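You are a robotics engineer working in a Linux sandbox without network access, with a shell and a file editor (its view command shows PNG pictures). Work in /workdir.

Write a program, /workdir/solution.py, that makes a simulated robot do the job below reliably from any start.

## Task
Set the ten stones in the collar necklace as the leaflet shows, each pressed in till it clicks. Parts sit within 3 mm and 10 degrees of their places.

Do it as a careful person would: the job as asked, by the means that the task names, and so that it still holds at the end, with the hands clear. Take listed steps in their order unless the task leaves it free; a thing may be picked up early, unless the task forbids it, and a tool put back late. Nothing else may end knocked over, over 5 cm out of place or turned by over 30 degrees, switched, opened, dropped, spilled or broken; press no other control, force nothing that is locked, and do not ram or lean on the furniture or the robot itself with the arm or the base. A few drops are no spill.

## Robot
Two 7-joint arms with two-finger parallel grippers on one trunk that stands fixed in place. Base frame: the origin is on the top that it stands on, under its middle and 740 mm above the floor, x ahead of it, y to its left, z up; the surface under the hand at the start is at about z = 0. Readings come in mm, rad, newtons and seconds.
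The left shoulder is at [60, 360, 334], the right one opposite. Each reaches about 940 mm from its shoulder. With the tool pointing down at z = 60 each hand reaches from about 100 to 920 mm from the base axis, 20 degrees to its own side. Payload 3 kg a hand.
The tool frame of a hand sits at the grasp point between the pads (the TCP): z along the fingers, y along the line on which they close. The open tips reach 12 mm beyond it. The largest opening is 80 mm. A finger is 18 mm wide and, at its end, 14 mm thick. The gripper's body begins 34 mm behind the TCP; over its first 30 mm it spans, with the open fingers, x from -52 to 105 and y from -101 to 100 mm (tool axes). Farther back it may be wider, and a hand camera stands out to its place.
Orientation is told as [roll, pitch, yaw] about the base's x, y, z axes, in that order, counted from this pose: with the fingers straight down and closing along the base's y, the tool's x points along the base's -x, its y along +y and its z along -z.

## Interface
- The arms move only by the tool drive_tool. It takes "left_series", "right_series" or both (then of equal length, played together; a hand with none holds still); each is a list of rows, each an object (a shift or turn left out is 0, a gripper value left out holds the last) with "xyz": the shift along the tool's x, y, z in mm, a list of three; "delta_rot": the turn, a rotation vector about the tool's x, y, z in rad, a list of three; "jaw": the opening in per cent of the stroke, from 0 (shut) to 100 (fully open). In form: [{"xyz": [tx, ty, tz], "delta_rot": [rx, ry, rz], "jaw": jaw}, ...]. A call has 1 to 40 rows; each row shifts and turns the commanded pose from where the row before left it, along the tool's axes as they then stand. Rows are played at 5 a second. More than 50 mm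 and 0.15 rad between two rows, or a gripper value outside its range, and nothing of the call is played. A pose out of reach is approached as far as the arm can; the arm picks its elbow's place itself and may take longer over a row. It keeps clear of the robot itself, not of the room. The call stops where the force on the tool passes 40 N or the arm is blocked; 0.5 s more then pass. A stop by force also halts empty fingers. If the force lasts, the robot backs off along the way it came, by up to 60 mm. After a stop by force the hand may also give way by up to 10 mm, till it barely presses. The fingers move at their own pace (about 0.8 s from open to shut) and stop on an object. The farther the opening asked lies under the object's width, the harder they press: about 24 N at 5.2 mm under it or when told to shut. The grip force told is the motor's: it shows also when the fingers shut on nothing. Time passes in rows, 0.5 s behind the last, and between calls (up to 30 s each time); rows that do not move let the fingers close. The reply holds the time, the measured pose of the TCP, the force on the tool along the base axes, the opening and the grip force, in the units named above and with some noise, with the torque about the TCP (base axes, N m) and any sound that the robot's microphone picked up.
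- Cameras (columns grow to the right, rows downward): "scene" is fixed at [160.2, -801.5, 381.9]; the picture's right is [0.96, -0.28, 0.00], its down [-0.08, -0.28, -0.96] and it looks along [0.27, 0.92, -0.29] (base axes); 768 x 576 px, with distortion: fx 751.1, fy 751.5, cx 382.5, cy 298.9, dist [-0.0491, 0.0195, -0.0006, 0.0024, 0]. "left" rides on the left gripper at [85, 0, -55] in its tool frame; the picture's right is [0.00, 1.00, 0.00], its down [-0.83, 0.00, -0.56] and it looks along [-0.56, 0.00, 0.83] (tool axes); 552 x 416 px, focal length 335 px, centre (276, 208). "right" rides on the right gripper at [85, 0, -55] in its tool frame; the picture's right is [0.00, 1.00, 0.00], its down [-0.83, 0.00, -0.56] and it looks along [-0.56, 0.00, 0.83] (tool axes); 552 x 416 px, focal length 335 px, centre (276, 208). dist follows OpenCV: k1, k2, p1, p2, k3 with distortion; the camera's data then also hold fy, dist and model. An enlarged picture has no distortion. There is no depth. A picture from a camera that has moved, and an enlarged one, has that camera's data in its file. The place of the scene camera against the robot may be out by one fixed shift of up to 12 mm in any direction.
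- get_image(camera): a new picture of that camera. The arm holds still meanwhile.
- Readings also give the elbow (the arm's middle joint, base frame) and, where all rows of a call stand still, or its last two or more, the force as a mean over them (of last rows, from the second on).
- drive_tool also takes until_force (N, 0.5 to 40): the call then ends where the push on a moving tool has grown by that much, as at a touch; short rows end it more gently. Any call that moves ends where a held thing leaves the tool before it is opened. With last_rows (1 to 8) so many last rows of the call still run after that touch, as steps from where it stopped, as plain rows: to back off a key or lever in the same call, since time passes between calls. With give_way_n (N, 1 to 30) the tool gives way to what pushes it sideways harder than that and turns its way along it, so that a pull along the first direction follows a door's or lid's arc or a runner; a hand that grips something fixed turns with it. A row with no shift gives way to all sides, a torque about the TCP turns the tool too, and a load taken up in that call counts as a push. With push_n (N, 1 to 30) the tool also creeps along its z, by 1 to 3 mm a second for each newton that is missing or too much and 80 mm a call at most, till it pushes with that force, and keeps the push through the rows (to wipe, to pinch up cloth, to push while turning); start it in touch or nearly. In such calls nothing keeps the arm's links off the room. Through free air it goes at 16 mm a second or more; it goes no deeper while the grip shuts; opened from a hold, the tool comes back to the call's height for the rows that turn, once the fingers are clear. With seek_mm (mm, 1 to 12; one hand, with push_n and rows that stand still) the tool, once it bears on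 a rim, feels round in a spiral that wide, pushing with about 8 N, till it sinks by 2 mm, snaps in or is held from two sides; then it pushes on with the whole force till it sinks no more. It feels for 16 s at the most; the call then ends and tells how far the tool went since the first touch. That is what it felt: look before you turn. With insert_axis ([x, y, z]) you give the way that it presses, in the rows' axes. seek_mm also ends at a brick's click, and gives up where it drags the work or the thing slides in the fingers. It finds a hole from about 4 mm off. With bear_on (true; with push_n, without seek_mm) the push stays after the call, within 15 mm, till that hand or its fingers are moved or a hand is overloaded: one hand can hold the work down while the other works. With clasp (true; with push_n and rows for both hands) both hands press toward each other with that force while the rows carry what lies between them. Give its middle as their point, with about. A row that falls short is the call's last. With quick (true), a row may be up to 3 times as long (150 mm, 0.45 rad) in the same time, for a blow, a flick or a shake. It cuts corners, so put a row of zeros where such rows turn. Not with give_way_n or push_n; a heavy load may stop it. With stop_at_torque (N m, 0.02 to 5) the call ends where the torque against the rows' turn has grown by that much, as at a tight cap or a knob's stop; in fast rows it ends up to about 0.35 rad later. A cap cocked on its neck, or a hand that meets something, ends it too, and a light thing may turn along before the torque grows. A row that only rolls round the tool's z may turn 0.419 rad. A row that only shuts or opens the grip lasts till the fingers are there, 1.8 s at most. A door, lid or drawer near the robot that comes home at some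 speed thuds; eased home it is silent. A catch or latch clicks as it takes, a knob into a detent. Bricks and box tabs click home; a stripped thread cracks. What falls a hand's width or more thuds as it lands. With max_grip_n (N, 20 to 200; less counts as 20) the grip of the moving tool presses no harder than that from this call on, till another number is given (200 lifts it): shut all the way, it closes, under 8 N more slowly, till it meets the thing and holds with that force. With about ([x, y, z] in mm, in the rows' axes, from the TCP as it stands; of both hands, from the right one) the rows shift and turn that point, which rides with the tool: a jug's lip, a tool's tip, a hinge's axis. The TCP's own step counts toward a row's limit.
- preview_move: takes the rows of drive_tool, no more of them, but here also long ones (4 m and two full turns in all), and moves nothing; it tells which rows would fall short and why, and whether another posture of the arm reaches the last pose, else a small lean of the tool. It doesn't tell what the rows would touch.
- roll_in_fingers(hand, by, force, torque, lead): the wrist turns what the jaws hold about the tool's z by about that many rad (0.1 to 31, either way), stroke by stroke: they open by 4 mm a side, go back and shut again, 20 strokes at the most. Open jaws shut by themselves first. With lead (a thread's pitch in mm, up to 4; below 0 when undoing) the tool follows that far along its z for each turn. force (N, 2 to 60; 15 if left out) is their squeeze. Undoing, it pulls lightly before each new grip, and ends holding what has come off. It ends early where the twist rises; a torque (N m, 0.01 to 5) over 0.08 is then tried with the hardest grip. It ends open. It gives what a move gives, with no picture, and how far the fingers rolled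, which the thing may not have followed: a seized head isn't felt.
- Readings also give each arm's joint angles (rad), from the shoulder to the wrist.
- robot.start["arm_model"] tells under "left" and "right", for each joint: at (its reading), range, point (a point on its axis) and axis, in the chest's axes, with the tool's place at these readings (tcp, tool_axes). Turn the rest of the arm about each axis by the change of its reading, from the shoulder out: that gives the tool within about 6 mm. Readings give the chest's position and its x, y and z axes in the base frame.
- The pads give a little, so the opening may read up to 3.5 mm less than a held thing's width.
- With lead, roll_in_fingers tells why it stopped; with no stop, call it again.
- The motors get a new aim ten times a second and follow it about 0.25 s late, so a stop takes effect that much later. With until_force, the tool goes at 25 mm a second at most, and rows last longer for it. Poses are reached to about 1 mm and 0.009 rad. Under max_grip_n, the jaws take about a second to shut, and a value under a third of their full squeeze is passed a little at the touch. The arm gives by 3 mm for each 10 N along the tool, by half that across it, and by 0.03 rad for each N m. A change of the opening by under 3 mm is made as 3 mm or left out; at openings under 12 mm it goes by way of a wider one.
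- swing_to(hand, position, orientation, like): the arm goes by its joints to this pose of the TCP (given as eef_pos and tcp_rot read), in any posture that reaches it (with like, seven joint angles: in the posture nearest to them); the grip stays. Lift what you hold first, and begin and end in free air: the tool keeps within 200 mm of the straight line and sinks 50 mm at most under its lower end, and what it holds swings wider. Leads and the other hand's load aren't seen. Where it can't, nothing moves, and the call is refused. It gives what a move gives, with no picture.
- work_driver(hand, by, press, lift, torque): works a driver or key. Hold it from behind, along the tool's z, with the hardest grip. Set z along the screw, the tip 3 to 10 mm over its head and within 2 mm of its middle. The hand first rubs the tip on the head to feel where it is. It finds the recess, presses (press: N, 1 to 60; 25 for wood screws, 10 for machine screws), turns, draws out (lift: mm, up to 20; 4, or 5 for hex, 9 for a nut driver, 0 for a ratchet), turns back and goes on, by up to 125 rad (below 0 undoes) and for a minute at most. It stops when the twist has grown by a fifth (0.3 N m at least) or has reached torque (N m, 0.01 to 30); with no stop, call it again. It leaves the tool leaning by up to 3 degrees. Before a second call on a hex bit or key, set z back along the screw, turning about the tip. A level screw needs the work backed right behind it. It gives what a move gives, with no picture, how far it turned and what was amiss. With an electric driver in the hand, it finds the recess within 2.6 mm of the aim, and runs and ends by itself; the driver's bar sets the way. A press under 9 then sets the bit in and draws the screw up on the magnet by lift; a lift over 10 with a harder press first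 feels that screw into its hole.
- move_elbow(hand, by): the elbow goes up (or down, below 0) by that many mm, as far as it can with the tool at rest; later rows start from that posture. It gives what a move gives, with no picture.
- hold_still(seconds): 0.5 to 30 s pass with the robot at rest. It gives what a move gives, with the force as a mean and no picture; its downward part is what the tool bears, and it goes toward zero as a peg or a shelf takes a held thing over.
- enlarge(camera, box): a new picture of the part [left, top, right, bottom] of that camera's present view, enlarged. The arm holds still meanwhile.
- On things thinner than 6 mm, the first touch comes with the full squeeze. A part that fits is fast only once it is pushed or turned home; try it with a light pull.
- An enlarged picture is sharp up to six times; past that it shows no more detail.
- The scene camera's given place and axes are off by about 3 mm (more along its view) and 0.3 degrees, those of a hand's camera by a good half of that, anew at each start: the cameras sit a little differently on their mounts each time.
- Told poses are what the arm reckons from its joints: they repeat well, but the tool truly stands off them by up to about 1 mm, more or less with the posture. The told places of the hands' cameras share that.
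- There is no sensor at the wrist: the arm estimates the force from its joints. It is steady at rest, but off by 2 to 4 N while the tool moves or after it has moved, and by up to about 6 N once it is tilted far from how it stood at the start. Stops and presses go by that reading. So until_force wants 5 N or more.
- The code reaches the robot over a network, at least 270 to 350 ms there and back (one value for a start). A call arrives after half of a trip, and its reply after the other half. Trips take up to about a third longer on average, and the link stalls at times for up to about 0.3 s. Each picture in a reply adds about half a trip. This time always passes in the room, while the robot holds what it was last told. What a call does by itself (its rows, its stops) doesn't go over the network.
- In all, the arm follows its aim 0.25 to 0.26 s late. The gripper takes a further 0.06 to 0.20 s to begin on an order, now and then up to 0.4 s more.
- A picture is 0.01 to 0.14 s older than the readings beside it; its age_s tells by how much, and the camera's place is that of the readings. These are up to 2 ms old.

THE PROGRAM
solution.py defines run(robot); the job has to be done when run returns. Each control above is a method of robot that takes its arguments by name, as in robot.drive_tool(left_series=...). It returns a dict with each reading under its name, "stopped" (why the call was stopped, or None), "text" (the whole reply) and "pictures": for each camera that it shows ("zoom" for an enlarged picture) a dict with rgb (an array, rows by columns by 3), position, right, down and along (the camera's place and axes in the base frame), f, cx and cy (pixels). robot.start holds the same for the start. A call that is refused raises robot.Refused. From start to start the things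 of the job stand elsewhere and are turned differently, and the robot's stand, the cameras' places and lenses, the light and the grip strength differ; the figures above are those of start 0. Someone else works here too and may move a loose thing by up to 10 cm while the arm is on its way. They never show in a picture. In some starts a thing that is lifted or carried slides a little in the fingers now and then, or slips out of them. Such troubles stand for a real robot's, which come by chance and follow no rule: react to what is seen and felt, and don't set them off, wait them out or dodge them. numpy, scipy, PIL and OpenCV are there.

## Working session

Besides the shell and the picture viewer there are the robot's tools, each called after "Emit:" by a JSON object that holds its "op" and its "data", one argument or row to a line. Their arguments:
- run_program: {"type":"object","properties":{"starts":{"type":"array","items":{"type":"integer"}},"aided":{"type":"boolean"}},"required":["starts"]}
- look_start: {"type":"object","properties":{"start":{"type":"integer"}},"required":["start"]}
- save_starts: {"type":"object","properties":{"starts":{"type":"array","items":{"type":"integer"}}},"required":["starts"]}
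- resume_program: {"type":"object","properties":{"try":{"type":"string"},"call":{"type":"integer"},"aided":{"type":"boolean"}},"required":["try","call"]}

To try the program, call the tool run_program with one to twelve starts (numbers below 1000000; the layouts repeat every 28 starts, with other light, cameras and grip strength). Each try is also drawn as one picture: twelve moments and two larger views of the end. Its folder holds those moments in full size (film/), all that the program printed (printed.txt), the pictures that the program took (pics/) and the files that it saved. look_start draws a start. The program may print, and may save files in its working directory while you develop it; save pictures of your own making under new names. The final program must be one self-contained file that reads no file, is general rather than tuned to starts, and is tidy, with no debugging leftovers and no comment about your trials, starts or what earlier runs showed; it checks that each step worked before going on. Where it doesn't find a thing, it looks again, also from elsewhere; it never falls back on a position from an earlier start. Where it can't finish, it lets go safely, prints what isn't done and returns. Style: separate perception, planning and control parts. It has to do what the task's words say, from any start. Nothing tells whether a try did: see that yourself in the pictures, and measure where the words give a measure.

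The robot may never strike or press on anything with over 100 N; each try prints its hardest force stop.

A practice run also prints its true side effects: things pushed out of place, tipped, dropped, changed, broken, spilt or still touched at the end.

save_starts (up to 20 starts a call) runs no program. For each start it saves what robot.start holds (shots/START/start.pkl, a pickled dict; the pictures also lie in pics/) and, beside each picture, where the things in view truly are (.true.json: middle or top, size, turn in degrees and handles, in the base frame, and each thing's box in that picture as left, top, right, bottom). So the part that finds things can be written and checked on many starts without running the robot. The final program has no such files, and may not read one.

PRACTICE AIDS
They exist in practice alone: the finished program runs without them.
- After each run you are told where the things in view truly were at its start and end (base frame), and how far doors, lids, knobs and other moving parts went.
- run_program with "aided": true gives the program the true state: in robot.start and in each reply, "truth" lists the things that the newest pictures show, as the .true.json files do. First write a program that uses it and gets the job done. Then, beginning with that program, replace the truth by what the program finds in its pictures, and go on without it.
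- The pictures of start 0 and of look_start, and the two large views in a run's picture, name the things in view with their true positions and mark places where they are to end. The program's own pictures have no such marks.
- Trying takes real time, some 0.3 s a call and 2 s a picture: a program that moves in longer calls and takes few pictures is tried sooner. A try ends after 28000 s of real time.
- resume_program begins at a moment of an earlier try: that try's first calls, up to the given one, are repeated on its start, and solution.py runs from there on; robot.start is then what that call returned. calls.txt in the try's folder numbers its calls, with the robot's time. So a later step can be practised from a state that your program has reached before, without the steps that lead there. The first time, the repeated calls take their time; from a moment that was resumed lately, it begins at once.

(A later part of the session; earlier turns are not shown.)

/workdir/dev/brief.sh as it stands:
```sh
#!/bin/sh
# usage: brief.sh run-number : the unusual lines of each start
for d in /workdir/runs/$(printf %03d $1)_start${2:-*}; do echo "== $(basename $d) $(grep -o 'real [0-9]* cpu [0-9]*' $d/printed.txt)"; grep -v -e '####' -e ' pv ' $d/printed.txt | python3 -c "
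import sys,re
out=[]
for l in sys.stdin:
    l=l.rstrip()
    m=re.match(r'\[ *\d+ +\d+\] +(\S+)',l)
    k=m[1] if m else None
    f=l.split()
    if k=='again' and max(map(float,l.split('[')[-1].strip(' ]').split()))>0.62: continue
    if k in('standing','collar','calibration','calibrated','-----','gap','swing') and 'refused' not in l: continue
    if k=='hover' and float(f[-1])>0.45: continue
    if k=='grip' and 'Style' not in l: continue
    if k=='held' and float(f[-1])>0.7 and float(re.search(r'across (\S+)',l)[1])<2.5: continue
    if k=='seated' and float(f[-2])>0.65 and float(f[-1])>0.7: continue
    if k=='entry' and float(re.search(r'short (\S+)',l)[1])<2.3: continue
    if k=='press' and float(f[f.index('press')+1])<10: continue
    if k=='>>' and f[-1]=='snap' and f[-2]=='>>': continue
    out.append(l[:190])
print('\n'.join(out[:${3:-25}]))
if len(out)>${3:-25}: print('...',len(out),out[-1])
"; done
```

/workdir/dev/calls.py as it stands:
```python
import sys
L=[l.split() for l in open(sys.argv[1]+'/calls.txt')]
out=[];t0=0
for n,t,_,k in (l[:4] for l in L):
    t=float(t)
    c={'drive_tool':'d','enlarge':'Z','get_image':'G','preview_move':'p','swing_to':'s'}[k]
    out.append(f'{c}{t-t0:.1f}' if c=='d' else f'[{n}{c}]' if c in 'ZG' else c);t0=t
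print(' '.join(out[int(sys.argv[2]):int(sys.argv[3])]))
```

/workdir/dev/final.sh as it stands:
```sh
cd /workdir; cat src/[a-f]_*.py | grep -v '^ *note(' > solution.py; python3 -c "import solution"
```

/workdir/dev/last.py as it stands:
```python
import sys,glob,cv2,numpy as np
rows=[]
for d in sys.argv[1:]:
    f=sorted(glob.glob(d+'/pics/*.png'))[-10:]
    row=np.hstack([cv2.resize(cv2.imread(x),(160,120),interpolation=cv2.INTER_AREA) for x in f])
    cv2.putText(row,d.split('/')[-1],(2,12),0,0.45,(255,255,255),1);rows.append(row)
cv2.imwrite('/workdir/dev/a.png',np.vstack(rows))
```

Emit:
{"op": "run_program", "data": {
  "starts": [564,284,281,565]
}}

```text
start 564: the program ran to its end; ended at 505 s after 415 calls; force stops 0; side effects: none; picture: runs/046_start564/film.png
truly, at the start (base frame, mm): oval stone middle [95.0, -45.0, 8.0], turned -48.0 degrees; pear stone middle [398.0, 287.0, 8.0], turned -54.0 degrees; square stone middle [68.0, 184.0, 8.0], turned -36.0 degrees; round stone middle [157.0, -144.0, 8.0], turned 52.0 degrees; round stone middle [473.0, 74.0, 8.0], turned 161.0 degrees; round stone middle [418.0, -223.0, 8.0], turned -108.0 degrees; square stone middle [378.0, -178.0, 8.0], turned 128.0 degrees; round stone middle [452.0, 232.0, 8.0], turned -37.0 degrees; round stone middle [296.0, -145.0, 8.0], turned 48.0 degrees; round stone middle [328.0, 203.0, 8.0], turned 51.0 degrees; leaflet middle [605.0, 54.0, 133.0], turned -89.0 degrees; sealed paste carton middle [640.0, 410.0, 45.0], turned -86.0 degrees
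truly, at the end (base frame, mm): oval stone middle [257.0, 10.0, 31.0], turned 90.0 degrees; pear stone middle [211.0, 10.0, 31.0], turned -90.0 degrees; square stone middle [265.0, 47.0, 31.0], turned -90.0 degrees; round stone middle [287.0, -56.0, 31.0], turned 120.0 degrees; round stone middle [318.0, 94.0, 31.0], turned 151.0 degrees; round stone middle [227.0, -26.0, 31.0], turned -120.0 degrees; square stone middle [265.0, -27.0, 31.0], turned -180.0 degrees; round stone middle [287.0, 77.0, 31.0], turned -30.0 degrees; round stone middle [318.0, -74.0, 31.0], turned 0.0 degrees; round stone middle [227.0, 46.0, 31.0], turned 90.0 degrees; sealed paste carton middle [640.0, 410.0, 45.0], turned -86.0 degrees
########################################################################################################################################################################################################################################################################################################################################################################################################################################################################################################################################################################################################################################################################################################################################################################################################################################################################################################################################################################################################################################################################################################################################################################################################################################################################################################################################################################################################################################################################################################################################################################################################################################################################################################################################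########################################################################################################################################################################################################################################################################################################################################################################################################################################################################################################################################################################################################################################################################################################################################################################################################################################### real 543 cpu 10

start 284: the program ran to its end; ended at 506 s after 419 calls; force stops 0; side effects: none; picture: runs/046_start284/film.png
truly, at the start (base frame, mm): oval stone middle [95.0, -45.0, 8.0], turned -48.0 degrees; pear stone middle [398.0, 287.0, 8.0], turned -54.0 degrees; square stone middle [68.0, 184.0, 8.0], turned -36.0 degrees; round stone middle [157.0, -144.0, 8.0], turned 52.0 degrees; round stone middle [473.0, 74.0, 8.0], turned 161.0 degrees; round stone middle [418.0, -223.0, 8.0], turned -108.0 degrees; square stone middle [378.0, -178.0, 8.0], turned 128.0 degrees; round stone middle [452.0, 232.0, 8.0], turned -37.0 degrees; round stone middle [296.0, -145.0, 8.0], turned 48.0 degrees; round stone middle [328.0, 203.0, 8.0], turned 51.0 degrees; leaflet middle [605.0, 54.0, 133.0], turned -89.0 degrees; sealed paste carton middle [640.0, 410.0, 45.0], turned -86.0 degrees
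truly, at the end (base frame, mm): oval stone middle [257.0, 10.0, 31.0], turned 89.0 degrees; pear stone middle [211.0, 10.0, 31.0], turned -90.0 degrees; square stone middle [265.0, 47.0, 31.0], turned -90.0 degrees; round stone middle [287.0, -56.0, 31.0], turned 120.0 degrees; round stone middle [318.0, 94.0, 31.0], turned 150.0 degrees; round stone middle [227.0, -26.0, 31.0], turned -120.0 degrees; square stone middle [265.0, -27.0, 31.0], turned -179.0 degrees; round stone middle [287.0, 77.0, 31.0], turned -30.0 degrees; round stone middle [318.0, -74.0, 31.0], turned 0.0 degrees; round stone middle [227.0, 46.0, 31.0], turned 90.0 degrees; sealed paste carton middle [640.0, 410.0, 45.0], turned -86.0 degrees
########################################################################################################################################################################################################################################################################################################################################################################################################################################################################################################################################################################################################################################################################################################################################################################################################################################################################################################################################################################################################################################################################################################################################################################################################################################################################################################################################################################################################################################################################################################################################################################################################################################################################################################################################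########################################################################################################################################################################################################################################################################################################################################################################################################################################################################################################################################################################################################################################################################################################################################################################################################################################### real 534 cpu 10

start 281: the program ran to its end; ended at 717 s after 556 calls; force stops 0; side effects: none; picture: runs/046_start281/film.png
truly, at the start (base frame, mm): oval stone middle [357.0, -138.0, 8.0], turned -62.0 degrees; pear stone middle [367.0, 230.0, 8.0], turned -81.0 degrees; square stone middle [160.0, 37.0, 8.0], turned 39.0 degrees; round stone middle [322.0, -208.0, 8.0], turned -167.0 degrees; round stone middle [423.0, 237.0, 8.0], turned 83.0 degrees; round stone middle [202.0, 2.0, 8.0], turned 162.0 degrees; square stone middle [267.0, -352.0, 8.0], turned -177.0 degrees; round stone middle [164.0, 267.0, 8.0], turned 173.0 degrees; round stone middle [256.0, -151.0, 8.0], turned 66.0 degrees; round stone middle [390.0, 142.0, 8.0], turned 169.0 degrees; leaflet middle [611.0, 10.0, 133.0], turned -90.0 degrees; sealed paste carton middle [690.0, 410.0, 45.0], turned -86.0 degrees
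truly, at the end (base frame, mm): oval stone middle [307.0, 10.0, 31.0], turned -90.0 degrees; pear stone middle [261.0, 10.0, 31.0], turned -90.0 degrees; square stone middle [315.0, 47.0, 31.0], turned 0.0 degrees; round stone middle [337.0, -56.0, 31.0], turned 150.0 degrees; round stone middle [368.0, 94.0, 31.0], turned 90.0 degrees; round stone middle [277.0, 46.0, 31.0], turned 180.0 degrees; square stone middle [315.0, -27.0, 31.0], turned -90.0 degrees; round stone middle [337.0, 77.0, 31.0], turned 60.0 degrees; round stone middle [368.0, -74.0, 31.0], turned 120.0 degrees; round stone middle [277.0, -26.0, 31.0], turned -120.0 degrees; sealed paste carton middle [690.0, 410.0, 45.0], turned -86.0 degrees
#########################################################################################################################################################################################################################################################################################################################################################################################################################################################################################################################################################################################################################################################################################################################################################################################################################################################################################################################################################################################################################################################################################################################################################################################################################################################################################################################################################################################################################################################################################################################################################################################################################################################################################################################################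########################################################################################################################################################################################################################################################################################################################################################################################################################################################################################################################################################################################################################################################################################################################################################################################################################################## real 689 cpu 25

start 565: the program ran to its end; ended at 566 s after 470 calls; force stops 0; side effects: none; picture: runs/046_start565/film.png
truly, at the start (base frame, mm): oval stone middle [374.0, -157.0, 8.0], turned -69.0 degrees; pear stone middle [464.0, -38.0, 8.0], turned 54.0 degrees; square stone middle [353.0, 173.0, 8.0], turned -10.0 degrees; round stone middle [127.0, -232.0, 8.0], turned -164.0 degrees; round stone middle [374.0, 224.0, 8.0], turned -36.0 degrees; round stone middle [234.0, -151.0, 8.0], turned 105.0 degrees; square stone middle [129.0, -44.0, 8.0], turned 68.0 degrees; round stone middle [237.0, 291.0, 8.0], turned -70.0 degrees; round stone middle [285.0, -178.0, 8.0], turned -143.0 degrees; round stone middle [336.0, 307.0, 8.0], turned -144.0 degrees; leaflet middle [604.0, -8.0, 133.0], turned -89.0 degrees; sealed paste carton middle [640.0, 410.0, 45.0], turned -86.0 degrees
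truly, at the end (base frame, mm): oval stone middle [257.0, 10.0, 31.0], turned -90.0 degrees; pear stone middle [211.0, 10.0, 31.0], turned -90.0 degrees; square stone middle [265.0, 47.0, 31.0], turned 90.0 degrees; round stone middle [287.0, -56.0, 31.0], turned -60.0 degrees; round stone middle [318.0, 94.0, 31.0], turned -30.0 degrees; round stone middle [227.0, 46.0, 31.0], turned -180.0 degrees; square stone middle [265.0, -27.0, 31.0], turned 90.0 degrees; round stone middle [287.0, 76.0, 31.0], turned 180.0 degrees; round stone middle [318.0, -74.0, 31.0], turned -90.0 degrees; round stone middle [227.0, -26.0, 31.0], turned 150.0 degrees; sealed paste carton middle [640.0, 410.0, 45.0], turned -86.0 degrees
#######################################################################################################################################################################################################################################################################################################################################################################################################################################################################################################################################################################################################################################################################################################################################################################################################################################################################################################################################################################################################################################################################################################################################################################################################################################################################################################################################################################################################################################################################################################################################################################################################################################################################################################################################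############################################################################################################################################################################################################################################################################################################################################################################################################################################################################################################################################################################################################################################################################################################################################################################################################################################ real 588 cpu 13
```

```bash
cd /workdir; sh dev/brief.sh 46 '*' 30; grep -h "grip right.*68\.\|grip right \[ *6[78]" runs/046_start564/printed.txt | head
```

```text
== 046_start281 real 689 cpu 25
[ 93   121] again purple [1.5 0.7 0. ] [0.]
middle purple stone: the stone is no longer where it was
[113   149] eased [0.04 0.21 3.  ] [-0.9, 2.8, 11.1]
[114   151] opened [0.14 0.21 3.  ] [0.5, 0.4, 0.5]
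[144   197] eased [-0.57 -0.17  3.  ] [-0.9, -1.5, 4.7]
[145   199] opened [-0.57 -0.17  3.  ] [-0.1, 0.6, -1.1]
[167   234] eased [-0.25  0.1   3.  ] [-1.7, 2.4, 15.3]
[168   236] opened [-0.25  0.2   2.9 ] [0.6, 0.1, 0.7]
[191   269] eased [-0.07  0.29  3.  ] [-1.4, 3.6, 8.1]
[192   272] opened [-0.07  0.29  3.  ] [0.2, 0.1, -0.5]
[220   314] eased [0.46 0.74 3.  ] [0.4, -2.0, 7.2]
[221   317] opened [0.46 0.74 3.  ] [-0.5, -0.2, -0.7]
[236   344]    >> stopped in row 5 (left hand): the held thing left the tool; the commanded pose is now the measured one
right green stone: the left hand stopped in row 5 (left hand): the held thing left the tool; the commanded pose is now the measured one
[262   396] fallen first 0.6
[262   396] fallen green 3 [315.4  46.7  31.1] tilt 2.0 0.6
[281   446] fallen first 0.55
[281   446] fallen green 3 [ 280.  -367.7    9. ] tilt 93.0 0.55
[284   459] grip left [ 279.95 -366.32   16.06   -0.4    -0.02   -1.53] 18.1 32 7.72 4 Style(pitch=-0.4, along=0, side=0, high=False)
[286   462] still lies [-0.2 -0.3 -0.2] 0.74
[295   479] put down [387.14   5.28  36.53   0.46   0.46  -0.79] tilt 0.58
[296   481] eased [-0.24  0.22  0.  ] [-0.8, -0.5, -0.1]
[297   482] opened [-0.34  0.22  0.  ] [-1.0, -0.4, -0.3]
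[319   514] eased [ 1.04 -0.58  2.9 ] [2.7, 0.7, 8.2]
[320   516] opened [ 1.14 -0.68  2.9 ] [1.0, 0.2, 0.3]
[339   543] eased [-0.19 -0.16  3.  ] [-1.1, -0.9, 10.4]
[340   545] opened [-0.19 -0.16  3.  ] [0.8, -0.3, 1.5]
[363   578] eased [-0.28  0.23  2.9 ] [-2.0, 3.3, 7.2]
[364   581] opened [-0.38  0.23  2.9 ] [0.6, 0.8, -0.5]
[373   595] grip right [164.92 265.39  16.06   0.31   0.26   2.26] 16.4 30 7.14 4 Style(pitch=-0.4, along=0, side=0, high=False)
... 39 elbows 412.9 -418.0
== 046_start284 real 534 cpu 10
[112   151] eased [0.47 0.05 3.  ] [0.1, 0.6, 12.7]
[113   154] opened [0.47 0.05 2.9 ] [-2.3, -0.5, 1.6]
[136   190] eased [-0. -0.  3.] [-2.2, 1.0, 9.7]
[137   193] opened [-0. -0.  3.] [-0.5, -1.3, 0.2]
[157   220] eased [ 0.03 -0.18  3.  ] [-4.5, 0.6, 15.0]
[158   222] opened [ 0.03 -0.08  3.  ] [-2.1, -2.3, 0.6]
[185   263] eased [-0.29 -0.34  3.1 ] [-2.7, -3.8, 10.7]
[186   265] opened [-0.29 -0.44  3.1 ] [-0.4, 1.0, -1.0]
[205   294] eased [0.25 0.07 3.  ] [-2.5, -1.2, 9.0]
[206   296] opened [0.25 0.07 2.9 ] [-0.5, 1.5, 0.0]
[225   323] eased [0.07 0.45 3.  ] [-0.6, 1.9, 8.1]
[226   325] opened [-0.03  0.45  3.  ] [-0.3, 1.6, -0.3]
[251   363] eased [ 0.42 -0.01  0.58] [-1.1, 0.4, 4.1]
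[252   365] opened [ 0.32 -0.01 -0.32] [-0.4, -0.4, 0.6]
[279   405] eased [-0.04 -0.08  3.  ] [0.6, -1.3, 10.8]
[280   407] opened [ 0.06 -0.08  3.  ] [0.2, 2.3, 0.3]
[302   441] eased [ 0.5  -0.43  3.  ] [-0.4, -0.8, 11.1]
[303   443] opened [ 0.6  -0.43  3.  ] [-1.6, -2.0, 2.6]
[323   472] eased [-0.74  0.05  3.  ] [-5.5, 2.1, 10.0]
[324   474] opened [-0.74  0.15  3.  ] [-1.2, -1.9, 0.7]
All ten stones are set.
elbows 438.1 -444.0
== 046_start564 real 543 cpu 10
[104   142] eased [-0.08  0.21  3.  ] [-1.9, 1.6, 11.2]
[105   144] opened [-0.08  0.21  3.  ] [0.1, -0.9, 0.5]
[127   180] eased [ 0.84 -0.53  3.1 ] [2.3, 3.1, 13.2]
[128   182] opened [ 0.84 -0.43  3.  ] [1.0, 0.4, 2.1]
[148   210] eased [-0.42  0.07  3.  ] [-5.0, 1.4, 7.8]
[149   212] opened [-0.52  0.07  3.  ] [0.4, 0.6, 0.2]
[176   253] eased [-0.07 -0.4   3.  ] [2.3, -0.6, 12.0]
[177   255] opened [-0.07 -0.4   2.9 ] [3.5, 1.4, 1.2]
[196   284] eased [0.35 0.34 3.  ] [2.5, -2.9, 11.5]
[197   286] opened [0.35 0.34 3.  ] [3.6, -0.2, 2.5]
[217   314] eased [0.03 1.15 3.  ] [1.7, 4.8, 9.3]
[218   317] opened [0.03 1.25 3.  ] [2.9, 0.3, 1.1]
[244   357] eased [ 0.74 -0.1   3.  ] [4.0, 3.7, 10.8]
[245   359] opened [ 0.74 -0.1   2.9 ] [0.8, 1.0, 0.6]
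[274   402] eased [ 0.06 -0.16  3.  ] [2.3, -2.6, 10.8]
[275   404] opened [ 0.06 -0.16  3.  ] [4.0, 0.1, 0.2]
[297   438] eased [ 0.23 -0.02  3.  ] [0.8, 2.3, 11.3]
[298   441] opened [ 0.23 -0.02  3.  ] [2.0, -0.1, 0.7]
[318   470] eased [-0.06  0.25  3.  ] [-0.5, 3.5, 12.3]
[319   472] opened [-0.06  0.25  3.  ] [1.1, 0.1, 0.5]
All ten stones are set.
elbows 435.0 -441.0
== 046_start565 real 588 cpu 13
[ 89   107] grip right [467.62 -41.32  15.62  -0.07  -0.29  -0.23] 18.8 33 5.44 4 Style(pitch=-0.3, along=0, side=0, high=False)
[100   128] put down [336.72   8.08  35.54  -0.    -0.28  -0.  ] tilt 0.01
[101   130] eased [0.08 0.02 0.  ] [0.3, 2.3, 1.1]
[102   131] opened [0.08 0.02 0.  ] [0.1, 2.3, 1.4]
[122   164] eased [-0.08 -0.35  3.  ] [-0.7, -1.2, 12.3]
[123   167] opened [-0.08 -0.35  3.  ] [0.5, 1.6, 1.5]
[145   197] eased [ 0.13 -0.18  2.9 ] [-2.4, -1.6, 12.0]
[146   199] opened [ 0.13 -0.28  2.9 ] [-1.0, 1.5, 1.3]
[173   240] eased [-0.16  0.12  3.  ] [-1.1, 2.2, 10.0]
[174   243] opened [-0.16  0.12  2.9 ] [0.1, -0.4, -1.2]
[196   277] eased [ 0.02 -0.26  0.87] [-2.2, 0.9, 5.7]
[197   279] opened [ 0.02 -0.26  0.77] [-0.6, 1.2, 2.1]
[225   321] eased [ 0.06 -0.    3.  ] [-1.9, 0.9, 12.1]
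[226   324] opened [ 0.36 -0.    4.  ] [-0.4, -1.2, -1.3]
[246   353] eased [ 0.74 -0.86  3.  ] [2.2, -0.3, 4.4]
[247   355] opened [ 0.74 -0.86  2.9 ] [-0.6, -0.6, -0.2]
[269   385] eased [-0.07  0.04  3.  ] [-2.8, 0.9, 10.3]
[270   387] opened [0.03 0.04 3.  ] [-0.1, -0.8, 0.0]
[290   415] eased [-0.21  0.03  3.1 ] [-1.3, 1.8, 5.3]
[291   417] opened [-0.21  0.13  3.  ] [0.0, 0.0, -0.1]
[318   460] eased [-0.55 -0.01  3.  ] [-2.7, -1.3, 11.3]
[319   462] opened [-0.55 -0.01  3.  ] [-1.5, 1.9, 2.7]
[327   474] grip left [ 129.27 -232.05   15.62   -0.26    0.15   -2.1 ] 16.4 30 5.83 4 Style(pitch=-0.3, along=0, side=0, high=False)
[338   496] put down [332.17  10.84  35.58  -0.27  -0.11  -1.18] tilt 0.0
[339   498] eased [-0.27 -0.14  0.  ] [-0.3, -0.3, 0.2]
[340   500] opened [-0.27 -0.14 -0.1 ] [-0.4, -0.3, -0.5]
[361   527] eased [-0.46  0.24  3.  ] [-3.0, 1.7, 7.5]
[362   529] opened [-0.46  0.24  2.9 ] [-0.5, -1.4, -1.0]
All ten stones are set.
elbows 410.9 -437.1
[179   257] grip right [ 67.85 182.91  18.8    0.     0.     1.72] 21.2 35 2.61 5 
```

```bash
cd /workdir; sed -i '/note("eased"/d;/note("opened"/d' src/f_task.py; sh dev/final.sh; python3 dev/lint.py; awk 'length>120' solution.py; cp solution.py dev/sol_047.py; wc -l solution.py
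```

```text
unused def run
undefined set()
False ['            print(f"{bezel}: not fast yet")', '                print(f"{bezel}: may be loose")', '                    print(f"{bezel}: {trouble}")', '                print(f"{bezel}: {trouble}")', '                print(f"{bezel}: {trouble}")', '        print(f"The job is broken off: {trouble}")', '            print(f"The {arm.hand} hand is not withdrawn: {trouble}")', '    print(setter.report())']
2034 solution.py
```

Emit:
{"op": "run_program", "data": {
  "starts": [840,841,842,843,844,845,846,847,848,849,850,851]
}}

```text
start 840: the program ran to its end; ended at 534 s after 422 calls; force stops 0; side effects: none; picture: runs/047_start840/film.png
truly, at the start (base frame, mm): oval stone middle [232.0, -175.0, 8.0], turned -131.0 degrees; pear stone middle [327.0, 254.0, 8.0], turned 114.0 degrees; square stone middle [197.0, 40.0, 8.0], turned 173.0 degrees; round stone middle [503.0, 161.0, 8.0], turned -19.0 degrees; round stone middle [466.0, 245.0, 8.0], turned -84.0 degrees; round stone middle [245.0, -216.0, 8.0], turned -178.0 degrees; square stone middle [166.0, 107.0, 8.0], turned 79.0 degrees; round stone middle [496.0, 307.0, 8.0], turned -97.0 degrees; round stone middle [365.0, -145.0, 8.0], turned -90.0 degrees; round stone middle [397.0, 269.0, 8.0], turned 171.0 degrees; leaflet middle [645.0, 24.0, 133.0], turned -85.0 degrees; sealed paste carton middle [690.0, 460.0, 45.0], turned -86.0 degrees
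truly, at the end (base frame, mm): oval stone middle [307.0, 60.0, 31.0], turned -90.0 degrees; pear stone middle [261.0, 60.0, 31.0], turned -90.0 degrees; square stone middle [315.0, 97.0, 31.0], turned 180.0 degrees; round stone middle [337.0, 126.0, 31.0], turned 1.0 degrees; round stone middle [368.0, 144.0, 31.0], turned -90.0 degrees; round stone middle [277.0, 24.0, 31.0], turned -120.0 degrees; square stone middle [315.0, 23.0, 31.0], turned 91.0 degrees; round stone middle [337.0, -6.0, 31.0], turned -121.0 degrees; round stone middle [368.0, -24.0, 31.0], turned -151.0 degrees; round stone middle [277.0, 96.0, 31.0], turned -180.0 degrees; sealed paste carton middle [690.0, 460.0, 45.0], turned -86.0 degrees
right yellow stone: the stone is no longer where it was
right blue stone: the stone needs another grip
All ten stones are set.

start 841: the program ran to its end; ended at 550 s after 443 calls; force stops 0; side effects: none; picture: runs/047_start841/film.png
truly, at the start (base frame, mm): oval stone middle [357.0, -138.0, 8.0], turned -62.0 degrees; pear stone middle [367.0, 230.0, 8.0], turned -81.0 degrees; square stone middle [160.0, 37.0, 8.0], turned 39.0 degrees; round stone middle [322.0, -208.0, 8.0], turned -167.0 degrees; round stone middle [423.0, 237.0, 8.0], turned 83.0 degrees; round stone middle [202.0, 2.0, 8.0], turned 162.0 degrees; square stone middle [267.0, -352.0, 8.0], turned -177.0 degrees; round stone middle [164.0, 267.0, 8.0], turned 173.0 degrees; round stone middle [256.0, -151.0, 8.0], turned 66.0 degrees; round stone middle [390.0, 142.0, 8.0], turned 169.0 degrees; leaflet middle [611.0, 10.0, 133.0], turned -90.0 degrees; end loop middle [425.0, -606.0, 16.0], turned -90.0 degrees; flat bead middle [300.0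, -570.0, 5.0], turned 90.0 degrees; sealed paste carton middle [690.0, 410.0, 45.0], turned -86.0 degrees
truly, at the end (base frame, mm): oval stone middle [307.0, 10.0, 31.0], turned -89.0 degrees; pear stone middle [261.0, 10.0, 31.0], turned -90.0 degrees; square stone middle [315.0, 47.0, 31.0], turned 0.0 degrees; round stone middle [337.0, -56.0, 31.0], turned 150.0 degrees; round stone middle [368.0, 94.0, 31.0], turned 90.0 degrees; round stone middle [277.0, 46.0, 31.0], turned 180.0 degrees; square stone middle [315.0, -27.0, 31.0], turned 180.0 degrees; round stone middle [337.0, 77.0, 31.0], turned 60.0 degrees; round stone middle [368.0, -74.0, 31.0], turned 120.0 degrees; round stone middle [277.0, -26.0, 31.0], turned -120.0 degrees; sealed paste carton middle [690.0, 410.0, 45.0], turned -86.0 degrees
All ten stones are set.

start 842: the program ran to its end; ended at 568 s after 448 calls; force stops 0; side effects: none; picture: runs/047_start842/film.png
truly, at the start (base frame, mm): oval stone middle [128.0, -140.0, 8.0], turned -79.0 degrees; pear stone middle [337.0, 257.0, 8.0], turned 139.0 degrees; square stone middle [267.0, 144.0, 8.0], turned 154.0 degrees; round stone middle [447.0, -328.0, 8.0], turned 54.0 degrees; round stone middle [324.0, 110.0, 8.0], turned -97.0 degrees; round stone middle [437.0, -235.0, 8.0], turned -71.0 degrees; square stone middle [399.0, -308.0, 8.0], turned -88.0 degrees; round stone middle [396.0, 244.0, 8.0], turned 166.0 degrees; round stone middle [296.0, -192.0, 8.0], turned -24.0 degrees; round stone middle [159.0, 204.0, 8.0], turned -165.0 degrees; leaflet middle [633.0, -127.0, 133.0], turned -92.0 degrees; sealed paste carton middle [690.0, 360.0, 45.0], turned -86.0 degrees; end loop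 middle [425.0, -656.0, 16.0], turned -90.0 degrees
truly, at the end (base frame, mm): oval stone middle [307.0, -40.0, 31.0], turned 89.0 degrees; pear stone middle [261.0, -40.0, 31.0], turned -90.0 degrees; square stone middle [315.0, -3.0, 31.0], turned -90.0 degrees; round stone middle [337.0, -106.0, 31.0], turned 30.0 degrees; round stone middle [368.0, 44.0, 31.0], turned -60.0 degrees; round stone middle [277.0, -76.0, 31.0], turned -90.0 degrees; square stone middle [315.0, -77.0, 31.0], turned 0.0 degrees; round stone middle [337.0, 26.0, 31.0], turned -150.0 degrees; round stone middle [368.0, -124.0, 31.0], turned -60.0 degrees; round stone middle [277.0, -4.0, 31.0], turned 120.0 degrees; sealed paste carton middle [690.0, 360.0, 45.0], turned -86.0 degrees; leaflet middle [633.0, -127.0, 133.0], turned -92.0 degrees
middle red stone: the stone is no longer where it was
All ten stones are set.

start 843: the program ran to its end; ended at 615 s after 495 calls; force stops 0; side effects: none; picture: runs/047_start843/film.png
truly, at the start (base frame, mm): oval stone middle [426.0, -214.0, 8.0], turned 134.0 degrees; pear stone middle [331.0, 162.0, 8.0], turned 147.0 degrees; square stone middle [238.0, 114.0, 8.0], turned -35.0 degrees; round stone middle [355.0, -376.0, 8.0], turned 121.0 degrees; round stone middle [401.0, 147.0, 8.0], turned 105.0 degrees; round stone middle [476.0, -238.0, 8.0], turned -171.0 degrees; square stone middle [333.0, -200.0, 8.0], turned -30.0 degrees; round stone middle [292.0, 285.0, 8.0], turned -133.0 degrees; round stone middle [95.0, -132.0, 8.0], turned -47.0 degrees; round stone middle [402.0, 95.0, 8.0], turned -15.0 degrees; leaflet middle [636.0, 5.0, 133.0], turned -93.0 degrees; sealed paste carton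 middle [690.0, 360.0, 45.0], turned -86.0 degrees
truly, at the end (base frame, mm): oval stone middle [307.0, -40.0, 31.0], turned 89.0 degrees; pear stone middle [261.0, -40.0, 31.0], turned -90.0 degrees; square stone middle [315.0, -3.0, 31.0], turned -90.0 degrees; round stone middle [337.0, -106.0, 31.0], turned 90.0 degrees; round stone middle [368.0, 44.0, 31.0], turned 120.0 degrees; round stone middle [277.0, -76.0, 31.0], turned -150.0 degrees; square stone middle [315.0, -77.0, 31.0], turned 90.0 degrees; round stone middle [337.0, 26.0, 31.0], turned 150.0 degrees; round stone middle [368.0, -124.0, 31.0], turned 28.0 degrees; round stone middle [277.0, -4.0, 31.0], turned 60.0 degrees; sealed paste carton middle [690.0, 360.0, 45.0], turned -86.0 degrees
right green stone: the right hand stopped in row 9 (right hand): the held thing left the tool; the commanded pose is now the measured one
right yellow stone: the left hand stopped in row 7 (left hand): the held thing left the tool; the commanded pose is now the measured one
All ten stones are set.

start 844: the program ran to its end; ended at 496 s after 421 calls; force stops 0; side effects: none; picture: runs/047_start844/film.png
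truly, at the start (base frame, mm): oval stone middle [95.0, -45.0, 8.0], turned -48.0 degrees; pear stone middle [398.0, 287.0, 8.0], turned -54.0 degrees; square stone middle [68.0, 184.0, 8.0], turned -36.0 degrees; round stone middle [157.0, -144.0, 8.0], turned 52.0 degrees; round stone middle [473.0, 74.0, 8.0], turned 161.0 degrees; round stone middle [418.0, -223.0, 8.0], turned -108.0 degrees; square stone middle [378.0, -178.0, 8.0], turned 128.0 degrees; round stone middle [452.0, 232.0, 8.0], turned -37.0 degrees; round stone middle [296.0, -146.0, 8.0], turned 48.0 degrees; round stone middle [328.0, 202.0, 8.0], turned 51.0 degrees; leaflet middle [605.0, 54.0, 133.0], turned -89.0 degrees; sealed paste carton middle [640.0, 410.0, 45.0], turned -86.0 degrees
truly, at the end (base frame, mm): oval stone middle [257.0, 10.0, 31.0], turned 90.0 degrees; pear stone middle [211.0, 10.0, 31.0], turned -90.0 degrees; square stone middle [265.0, 47.0, 31.0], turned -90.0 degrees; round stone middle [287.0, -56.0, 31.0], turned 120.0 degrees; round stone middle [318.0, 94.0, 31.0], turned 150.0 degrees; round stone middle [227.0, -26.0, 31.0], turned -120.0 degrees; square stone middle [265.0, -27.0, 31.0], turned -178.0 degrees; round stone middle [287.0, 76.0, 31.0], turned -30.0 degrees; round stone middle [318.0, -74.0, 31.0], turned 0.0 degrees; round stone middle [227.0, 46.0, 31.0], turned 90.0 degrees; sealed paste carton middle [640.0, 410.0, 45.0], turned -86.0 degrees
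All ten stones are set.

start 845: the program ran to its end; ended at 611 s after 489 calls; force stops 0; side effects: none; picture: runs/047_start845/film.png
truly, at the start (base frame, mm): oval stone middle [374.0, -157.0, 8.0], turned -69.0 degrees; pear stone middle [464.0, -38.0, 8.0], turned 54.0 degrees; square stone middle [353.0, 173.0, 8.0], turned -10.0 degrees; round stone middle [127.0, -232.0, 8.0], turned -164.0 degrees; round stone middle [374.0, 224.0, 8.0], turned -36.0 degrees; round stone middle [234.0, -151.0, 8.0], turned 105.0 degrees; square stone middle [129.0, -44.0, 8.0], turned 68.0 degrees; round stone middle [237.0, 291.0, 8.0], turned -70.0 degrees; round stone middle [285.0, -178.0, 8.0], turned -143.0 degrees; round stone middle [336.0, 307.0, 8.0], turned -144.0 degrees; sealed paste carton middle [640.0, 410.0, 45.0], turned -86.0 degrees; leaflet middle [604.0, -8.0, 133.0], turned -89.0 degrees
truly, at the end (base frame, mm): oval stone middle [257.0, 10.0, 31.0], turned -90.0 degrees; pear stone middle [211.0, 10.0, 31.0], turned -90.0 degrees; square stone middle [265.0, 47.0, 31.0], turned 90.0 degrees; round stone middle [287.0, -56.0, 31.0], turned -60.0 degrees; round stone middle [318.0, 94.0, 31.0], turned -30.0 degrees; round stone middle [227.0, 46.0, 31.0], turned 180.0 degrees; square stone middle [265.0, -27.0, 31.0], turned 90.0 degrees; round stone middle [287.0, 77.0, 31.0], turned 180.0 degrees; round stone middle [318.0, -74.0, 31.0], turned -90.0 degrees; round stone middle [227.0, -26.0, 31.0], turned 150.0 degrees; sealed paste carton middle [640.0, 410.0, 45.0], turned -86.0 degrees
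right pink stone: the stone is no longer where it was
All ten stones are set.

start 846: the program ran to its end; ended at 547 s after 457 calls; force stops 1, the hardest at 40 N; side effects: none; picture: runs/047_start846/film.png
truly, at the start (base frame, mm): oval stone middle [509.0, -198.0, 8.0], turned 106.0 degrees; pear stone middle [202.0, -99.0, 8.0], turned -131.0 degrees; square stone middle [199.0, -29.0, 8.0], turned 65.0 degrees; round stone middle [127.0, -197.0, 8.0], turned -12.0 degrees; round stone middle [224.0, 156.0, 8.0], turned -122.0 degrees; round stone middle [312.0, -190.0, 8.0], turned -76.0 degrees; square stone middle [328.0, -323.0, 8.0], turned 94.0 degrees; round stone middle [370.0, 320.0, 8.0], turned 74.0 degrees; round stone middle [168.0, 19.0, 8.0], turned -141.0 degrees; round stone middle [125.0, 141.0, 8.0], turned 76.0 degrees; leaflet middle [649.0, -25.0, 133.0], turned -92.0 degrees; sealed paste carton middle [690.0, 360.0, 45.0], turned -86.0 degrees; flat bead middle [300.0, -620.0, 5.0], turned 90.0 degrees
truly, at the end (base frame, mm): oval stone middle [307.0, -40.0, 31.0], turned 90.0 degrees; pear stone middle [262.0, -40.0, 31.0], turned -90.0 degrees; square stone middle [315.0, -3.0, 31.0], turned 90.0 degrees; round stone middle [337.0, -106.0, 31.0], turned 60.0 degrees; round stone middle [368.0, 44.0, 31.0], turned 180.0 degrees; round stone middle [277.0, -4.0, 31.0], turned -120.0 degrees; square stone middle [315.0, -77.0, 31.0], turned 90.0 degrees; round stone middle [337.0, 27.0, 31.0], turned 120.0 degrees; round stone middle [368.0, -124.0, 31.0], turned -90.0 degrees; round stone middle [277.0, -76.0, 31.0], turned 0.0 degrees; sealed paste carton middle [690.0, 360.0, 45.0], turned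 -86.0 degrees
right yellow stone: the left hand stopped in row 4 (left hand): the held thing left the tool; the commanded pose is now the measured one
All ten stones are set.

start 847: the program ran to its end; ended at 518 s after 426 calls; force stops 0; side effects: none; picture: runs/047_start847/film.png
truly, at the start (base frame, mm): pear stone middle [449.0, 274.0, 8.0], turned 147.0 degrees; square stone middle [158.0, 131.0, 8.0], turned -166.0 degrees; round stone middle [322.0, -141.0, 8.0], turned 29.0 degrees; round stone middle [356.0, 227.0, 8.0], turned 154.0 degrees; round stone middle [234.0, -139.0, 8.0], turned -77.0 degrees; square stone middle [380.0, -99.0, 8.0], turned -129.0 degrees; round stone middle [520.0, 108.0, 8.0], turned -169.0 degrees; round stone middle [497.0, -65.0, 8.0], turned 142.0 degrees; round stone middle [348.0, 406.0, 8.0], turned -156.0 degrees; leaflet middle [661.0, 74.0, 133.0], turned -90.0 degrees; sealed paste carton middle [690.0, 460.0, 45.0], turned -86.0 degrees
truly, at the end (base frame, mm): oval stone middle [307.0, 60.0, 31.0], turned -90.0 degrees; pear stone middle [261.0, 60.0, 31.0], turned -90.0 degrees; square stone middle [315.0, 97.0, 31.0], turned -179.0 degrees; round stone middle [337.0, -6.0, 31.0], turned -30.0 degrees; round stone middle [368.0, 144.0, 31.0], turned 180.0 degrees; round stone middle [277.0, 96.0, 31.0], turned 0.0 degrees; square stone middle [315.0, 23.0, 31.0], turned -90.0 degrees; round stone middle [337.0, 126.0, 31.0], turned -150.0 degrees; round stone middle [368.0, -24.0, 31.0], turned -180.0 degrees; round stone middle [277.0, 24.0, 31.0], turned 179.0 degrees; sealed paste carton middle [690.0, 460.0, 45.0], turned -86.0 degrees
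left yellow stone: the stone is no longer where it was
All ten stones are set.

start 848: the program ran to its end; ended at 530 s after 418 calls; force stops 0; side effects: none; picture: runs/047_start848/film.png
truly, at the start (base frame, mm): oval stone middle [150.0, -186.0, 8.0], turned 91.0 degrees; pear stone middle [164.0, 142.0, 8.0], turned 157.0 degrees; square stone middle [386.0, 285.0, 8.0], turned 86.0 degrees; round stone middle [405.0, -164.0, 8.0], turned -64.0 degrees; round stone middle [341.0, 225.0, 8.0], turned -111.0 degrees; round stone middle [206.0, -71.0, 8.0], turned -19.0 degrees; square stone middle [337.0, -317.0, 8.0], turned 144.0 degrees; round stone middle [193.0, 187.0, 8.0], turned 10.0 degrees; round stone middle [115.0, -19.0, 8.0], turned -101.0 degrees; round stone middle [495.0, 229.0, 8.0], turned -110.0 degrees; leaflet middle [646.0, 51.0, 133.0], turned -89.0 degrees; sealed paste carton middle [690.0, 460.0, 45.0], turned -86.0 degrees; end loop middle [425.0, -556.0, 16.0], turned -90.0 degrees; faceted bead middle [355.0, -550.0, 8.0], turned 90.0 degrees; flat bead middle [300.0, -520.0, 5.0], turned 90.0 degrees
truly, at the end (base frame, mm): oval stone middle [307.0, 60.0, 31.0], turned -90.0 degrees; pear stone middle [261.0, 60.0, 31.0], turned -90.0 degrees; square stone middle [315.0, 97.0, 31.0], turned 0.0 degrees; round stone middle [337.0, -6.0, 31.0], turned -121.0 degrees; round stone middle [368.0, 144.0, 31.0], turned -90.0 degrees; round stone middle [277.0, 96.0, 31.0], turned -60.0 degrees; square stone middle [315.0, 23.0, 31.0], turned -180.0 degrees; round stone middle [337.0, 126.0, 31.0], turned -60.0 degrees; round stone middle [368.0, -24.0, 31.0], turned 151.0 degrees; round stone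 middle [277.0, 24.0, 31.0], turned -120.0 degrees; sealed paste carton middle [690.0, 460.0, 45.0], turned -86.0 degrees
All ten stones are set.

start 849: the program ran to its end; ended at 695 s after 547 calls; force stops 0; side effects: none; picture: runs/047_start849/film.png
truly, at the start (base frame, mm): pear stone middle [332.0, 132.0, 8.0], turned -14.0 degrees; square stone middle [412.0, 294.0, 8.0], turned -162.0 degrees; round stone middle [371.0, -244.0, 8.0], turned 179.0 degrees; round stone middle [516.0, 220.0, 8.0], turned -73.0 degrees; square stone middle [305.0, -227.0, 8.0], turned -113.0 degrees; round stone middle [312.0, 173.0, 8.0], turned -96.0 degrees; round stone middle [377.0, -291.0, 8.0], turned 126.0 degrees; round stone middle [455.0, 209.0, 8.0], turned -25.0 degrees; leaflet middle [636.0, -82.0, 133.0], turned -95.0 degrees; sealed paste carton middle [690.0, 360.0, 45.0], turned -86.0 degrees
truly, at the end (base frame, mm): oval stone middle [307.0, -40.0, 31.0], turned 90.0 degrees; pear stone middle [261.0, -40.0, 31.0], turned -90.0 degrees; square stone middle [315.0, -77.0, 31.0], turned 180.0 degrees; round stone middle [337.0, -106.0, 31.0], turned 120.0 degrees; round stone middle [368.0, 44.0, 31.0], turned -91.0 degrees; round stone middle [277.0, -4.0, 31.0], turned -60.0 degrees; square stone middle [315.0, -3.0, 31.0], turned 0.0 degrees; round stone middle [337.0, 26.0, 31.0], turned -30.0 degrees; round stone middle [368.0, -124.0, 31.0], turned 119.0 degrees; round stone middle [277.0, -76.0, 31.0], turned 0.0 degrees; sealed paste carton middle [690.0, 360.0, 45.0], turned -86.0 degrees; leaflet middle [636.0, -82.0, 133.0], turned -95.0 degrees
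left pink stone: the left hand stopped in row 6 (left hand): the held thing left the tool; the commanded pose is now the measured one
left pink stone: the right hand did not get to its place
All ten stones are set.

start 850: the program ran to its end; ended at 575 s after 464 calls; force stops 0; side effects: none; picture: runs/047_start850/film.png
truly, at the start (base frame, mm): oval stone middle [340.0, -219.0, 8.0], turned -173.0 degrees; pear stone middle [317.0, 128.0, 8.0], turned 97.0 degrees; square stone middle [394.0, 250.0, 8.0], turned 37.0 degrees; round stone middle [485.0, -221.0, 8.0], turned 131.0 degrees; round stone middle [221.0, 120.0, 8.0], turned 179.0 degrees; round stone middle [199.0, -257.0, 8.0], turned -155.0 degrees; square stone middle [523.0, -25.0, 8.0], turned -154.0 degrees; round stone middle [321.0, 173.0, 8.0], turned -88.0 degrees; round stone middle [176.0, -75.0, 8.0], turned -105.0 degrees; round stone middle [143.0, 194.0, 8.0], turned -14.0 degrees; sealed paste carton middle [690.0, 360.0, 45.0], turned -86.0 degrees; leaflet middle [657.0, -15.0, 133.0], turned -87.0 degrees
truly, at the end (base frame, mm): oval stone middle [307.0, -40.0, 31.0], turned 90.0 degrees; pear stone middle [262.0, -40.0, 31.0], turned -90.0 degrees; square stone middle [315.0, -77.0, 31.0], turned 0.0 degrees; round stone middle [337.0, -106.0, 31.0], turned 90.0 degrees; round stone middle [368.0, 44.0, 31.0], turned 120.0 degrees; round stone middle [277.0, -76.0, 31.0], turned -60.0 degrees; square stone middle [315.0, -3.0, 31.0], turned 180.0 degrees; round stone middle [337.0, 27.0, 31.0], turned -30.0 degrees; round stone middle [368.0, -124.0, 31.0], turned -180.0 degrees; round stone middle [277.0, -4.0, 31.0], turned -90.0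 degrees; sealed paste carton middle [690.0, 360.0, 45.0], turned -86.0 degrees
left green stone: the stone needs another grip
left green stone: the stone cannot be set as it sits in the fingers
All ten stones are set.

start 851: the program ran to its end; ended at 542 s after 440 calls; force stops 0; side effects: none; picture: runs/047_start851/film.png
truly, at the start (base frame, mm): oval stone middle [309.0, -279.0, 8.0], turned 36.0 degrees; pear stone middle [337.0, 124.0, 8.0], turned -30.0 degrees; square stone middle [523.0, 99.0, 8.0], turned -119.0 degrees; round stone middle [402.0, -229.0, 8.0], turned -158.0 degrees; round stone middle [152.0, 178.0, 8.0], turned -122.0 degrees; round stone middle [328.0, -181.0, 8.0], turned 0.0 degrees; square stone middle [499.0, -200.0, 8.0], turned 76.0 degrees; round stone middle [463.0, 147.0, 8.0], turned 113.0 degrees; round stone middle [271.0, 126.0, 8.0], turned 55.0 degrees; round stone middle [217.0, 76.0, 8.0], turned 64.0 degrees; leaflet middle [650.0, -77.0, 133.0], turned -91.0 degrees; sealed paste carton middle [690.0, 360.0, 45.0], turned -86.0 degrees
truly, at the end (base frame, mm): oval stone middle [307.0, -40.0, 31.0], turned 90.0 degrees; pear stone middle [262.0, -40.0, 31.0], turned -90.0 degrees; square stone middle [315.0, -3.0, 31.0], turned -90.0 degrees; round stone middle [337.0, -106.0, 31.0], turned 120.0 degrees; round stone middle [368.0, -124.0, 31.0], turned 150.0 degrees; round stone middle [277.0, -76.0, 31.0], turned -60.0 degrees; square stone middle [315.0, -77.0, 31.0], turned 180.0 degrees; round stone middle [337.0, 27.0, 31.0], turned 150.0 degrees; round stone middle [368.0, 44.0, 31.0], turned 90.0 degrees; round stone middle [277.0, -4.0, 31.0], turned 60.0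 degrees; sealed paste carton middle [690.0, 360.0, 45.0], turned -86.0 degrees
middle purple stone: the stone is no longer where it was
All ten stones are set.
```

```bash
cd /workdir; python3 dev/last.py runs/047_start*; python3 dev/calls.py runs/047_start849 120 230; echo; python3 dev/calls.py runs/047_start846 300 420
```

```text
[121Z] [122Z] d1.3 d1.0 d1.8 d1.9 d1.3 d2.4 d1.3 [130Z] p d1.2 s s p d3.7 [137Z] [138G] p d1.0 d2.3 d1.8 [143Z] d2.0 p d4.0 d2.1 d1.6 d1.2 d1.9 d1.5 p d1.2 p d2.2 d2.2 s s d1.7 p d4.0 [162Z] [163G] p d1.1 d2.2 d2.1 [168Z] p d3.8 [171Z] p d1.8 [174Z] [175Z] d1.2 d1.0 d1.9 d1.8 d1.5 d2.2 d1.4 [183Z] p d1.8 d1.8 s s d2.1 p d5.2 [192Z] [193G] p d1.0 d2.2 d2.0 [198Z] p d1.9 d1.8 d2.3 p d1.2 s s p d2.4 [209Z] p d3.6 [212Z] p d3.0 [215Z] s s p d3.7 [220Z] [221G] p d1.1 d2.2 d2.2 [226Z] d1.9 p d4.2 d2.1

[301Z] [302G] p d1.0 d2.2 d2.0 [307Z] p d3.4 [310Z] p d1.8 [313Z] [314Z] d1.2 d1.1 d1.8 d1.8 d1.5 d2.2 d1.4 [322Z] p d2.1 d2.1 d1.8 p d4.7 [329Z] [330G] p d1.1 d2.2 d2.1 [335Z] p d3.5 [338Z] p d1.5 d1.9 d2.0 p d1.0 p d2.2 d1.8 d1.8 s s d1.0 p d3.3 [354Z] [355Z] s p d2.2 [359Z] [360G] p d1.0 d2.2 d2.0 [365Z] p d2.0 [368Z] p d1.8 [371Z] [372Z] d1.2 d1.2 d1.8 d1.8 d1.4 d2.2 d1.5 [380Z] p d2.0 s s d2.3 d1.0 p d3.4 [389Z] [390G] p d1.0 d2.2 d2.1 [395Z] p d4.3 [398Z] p d1.9 [401Z] [402Z] d1.1 d1.1 d1.0 d1.8 d1.9 d1.4 d1.8 d2.3 d1.4 [412Z] p d4.1 [415Z] [416G] p d1.0 d2.3 d2.2
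```

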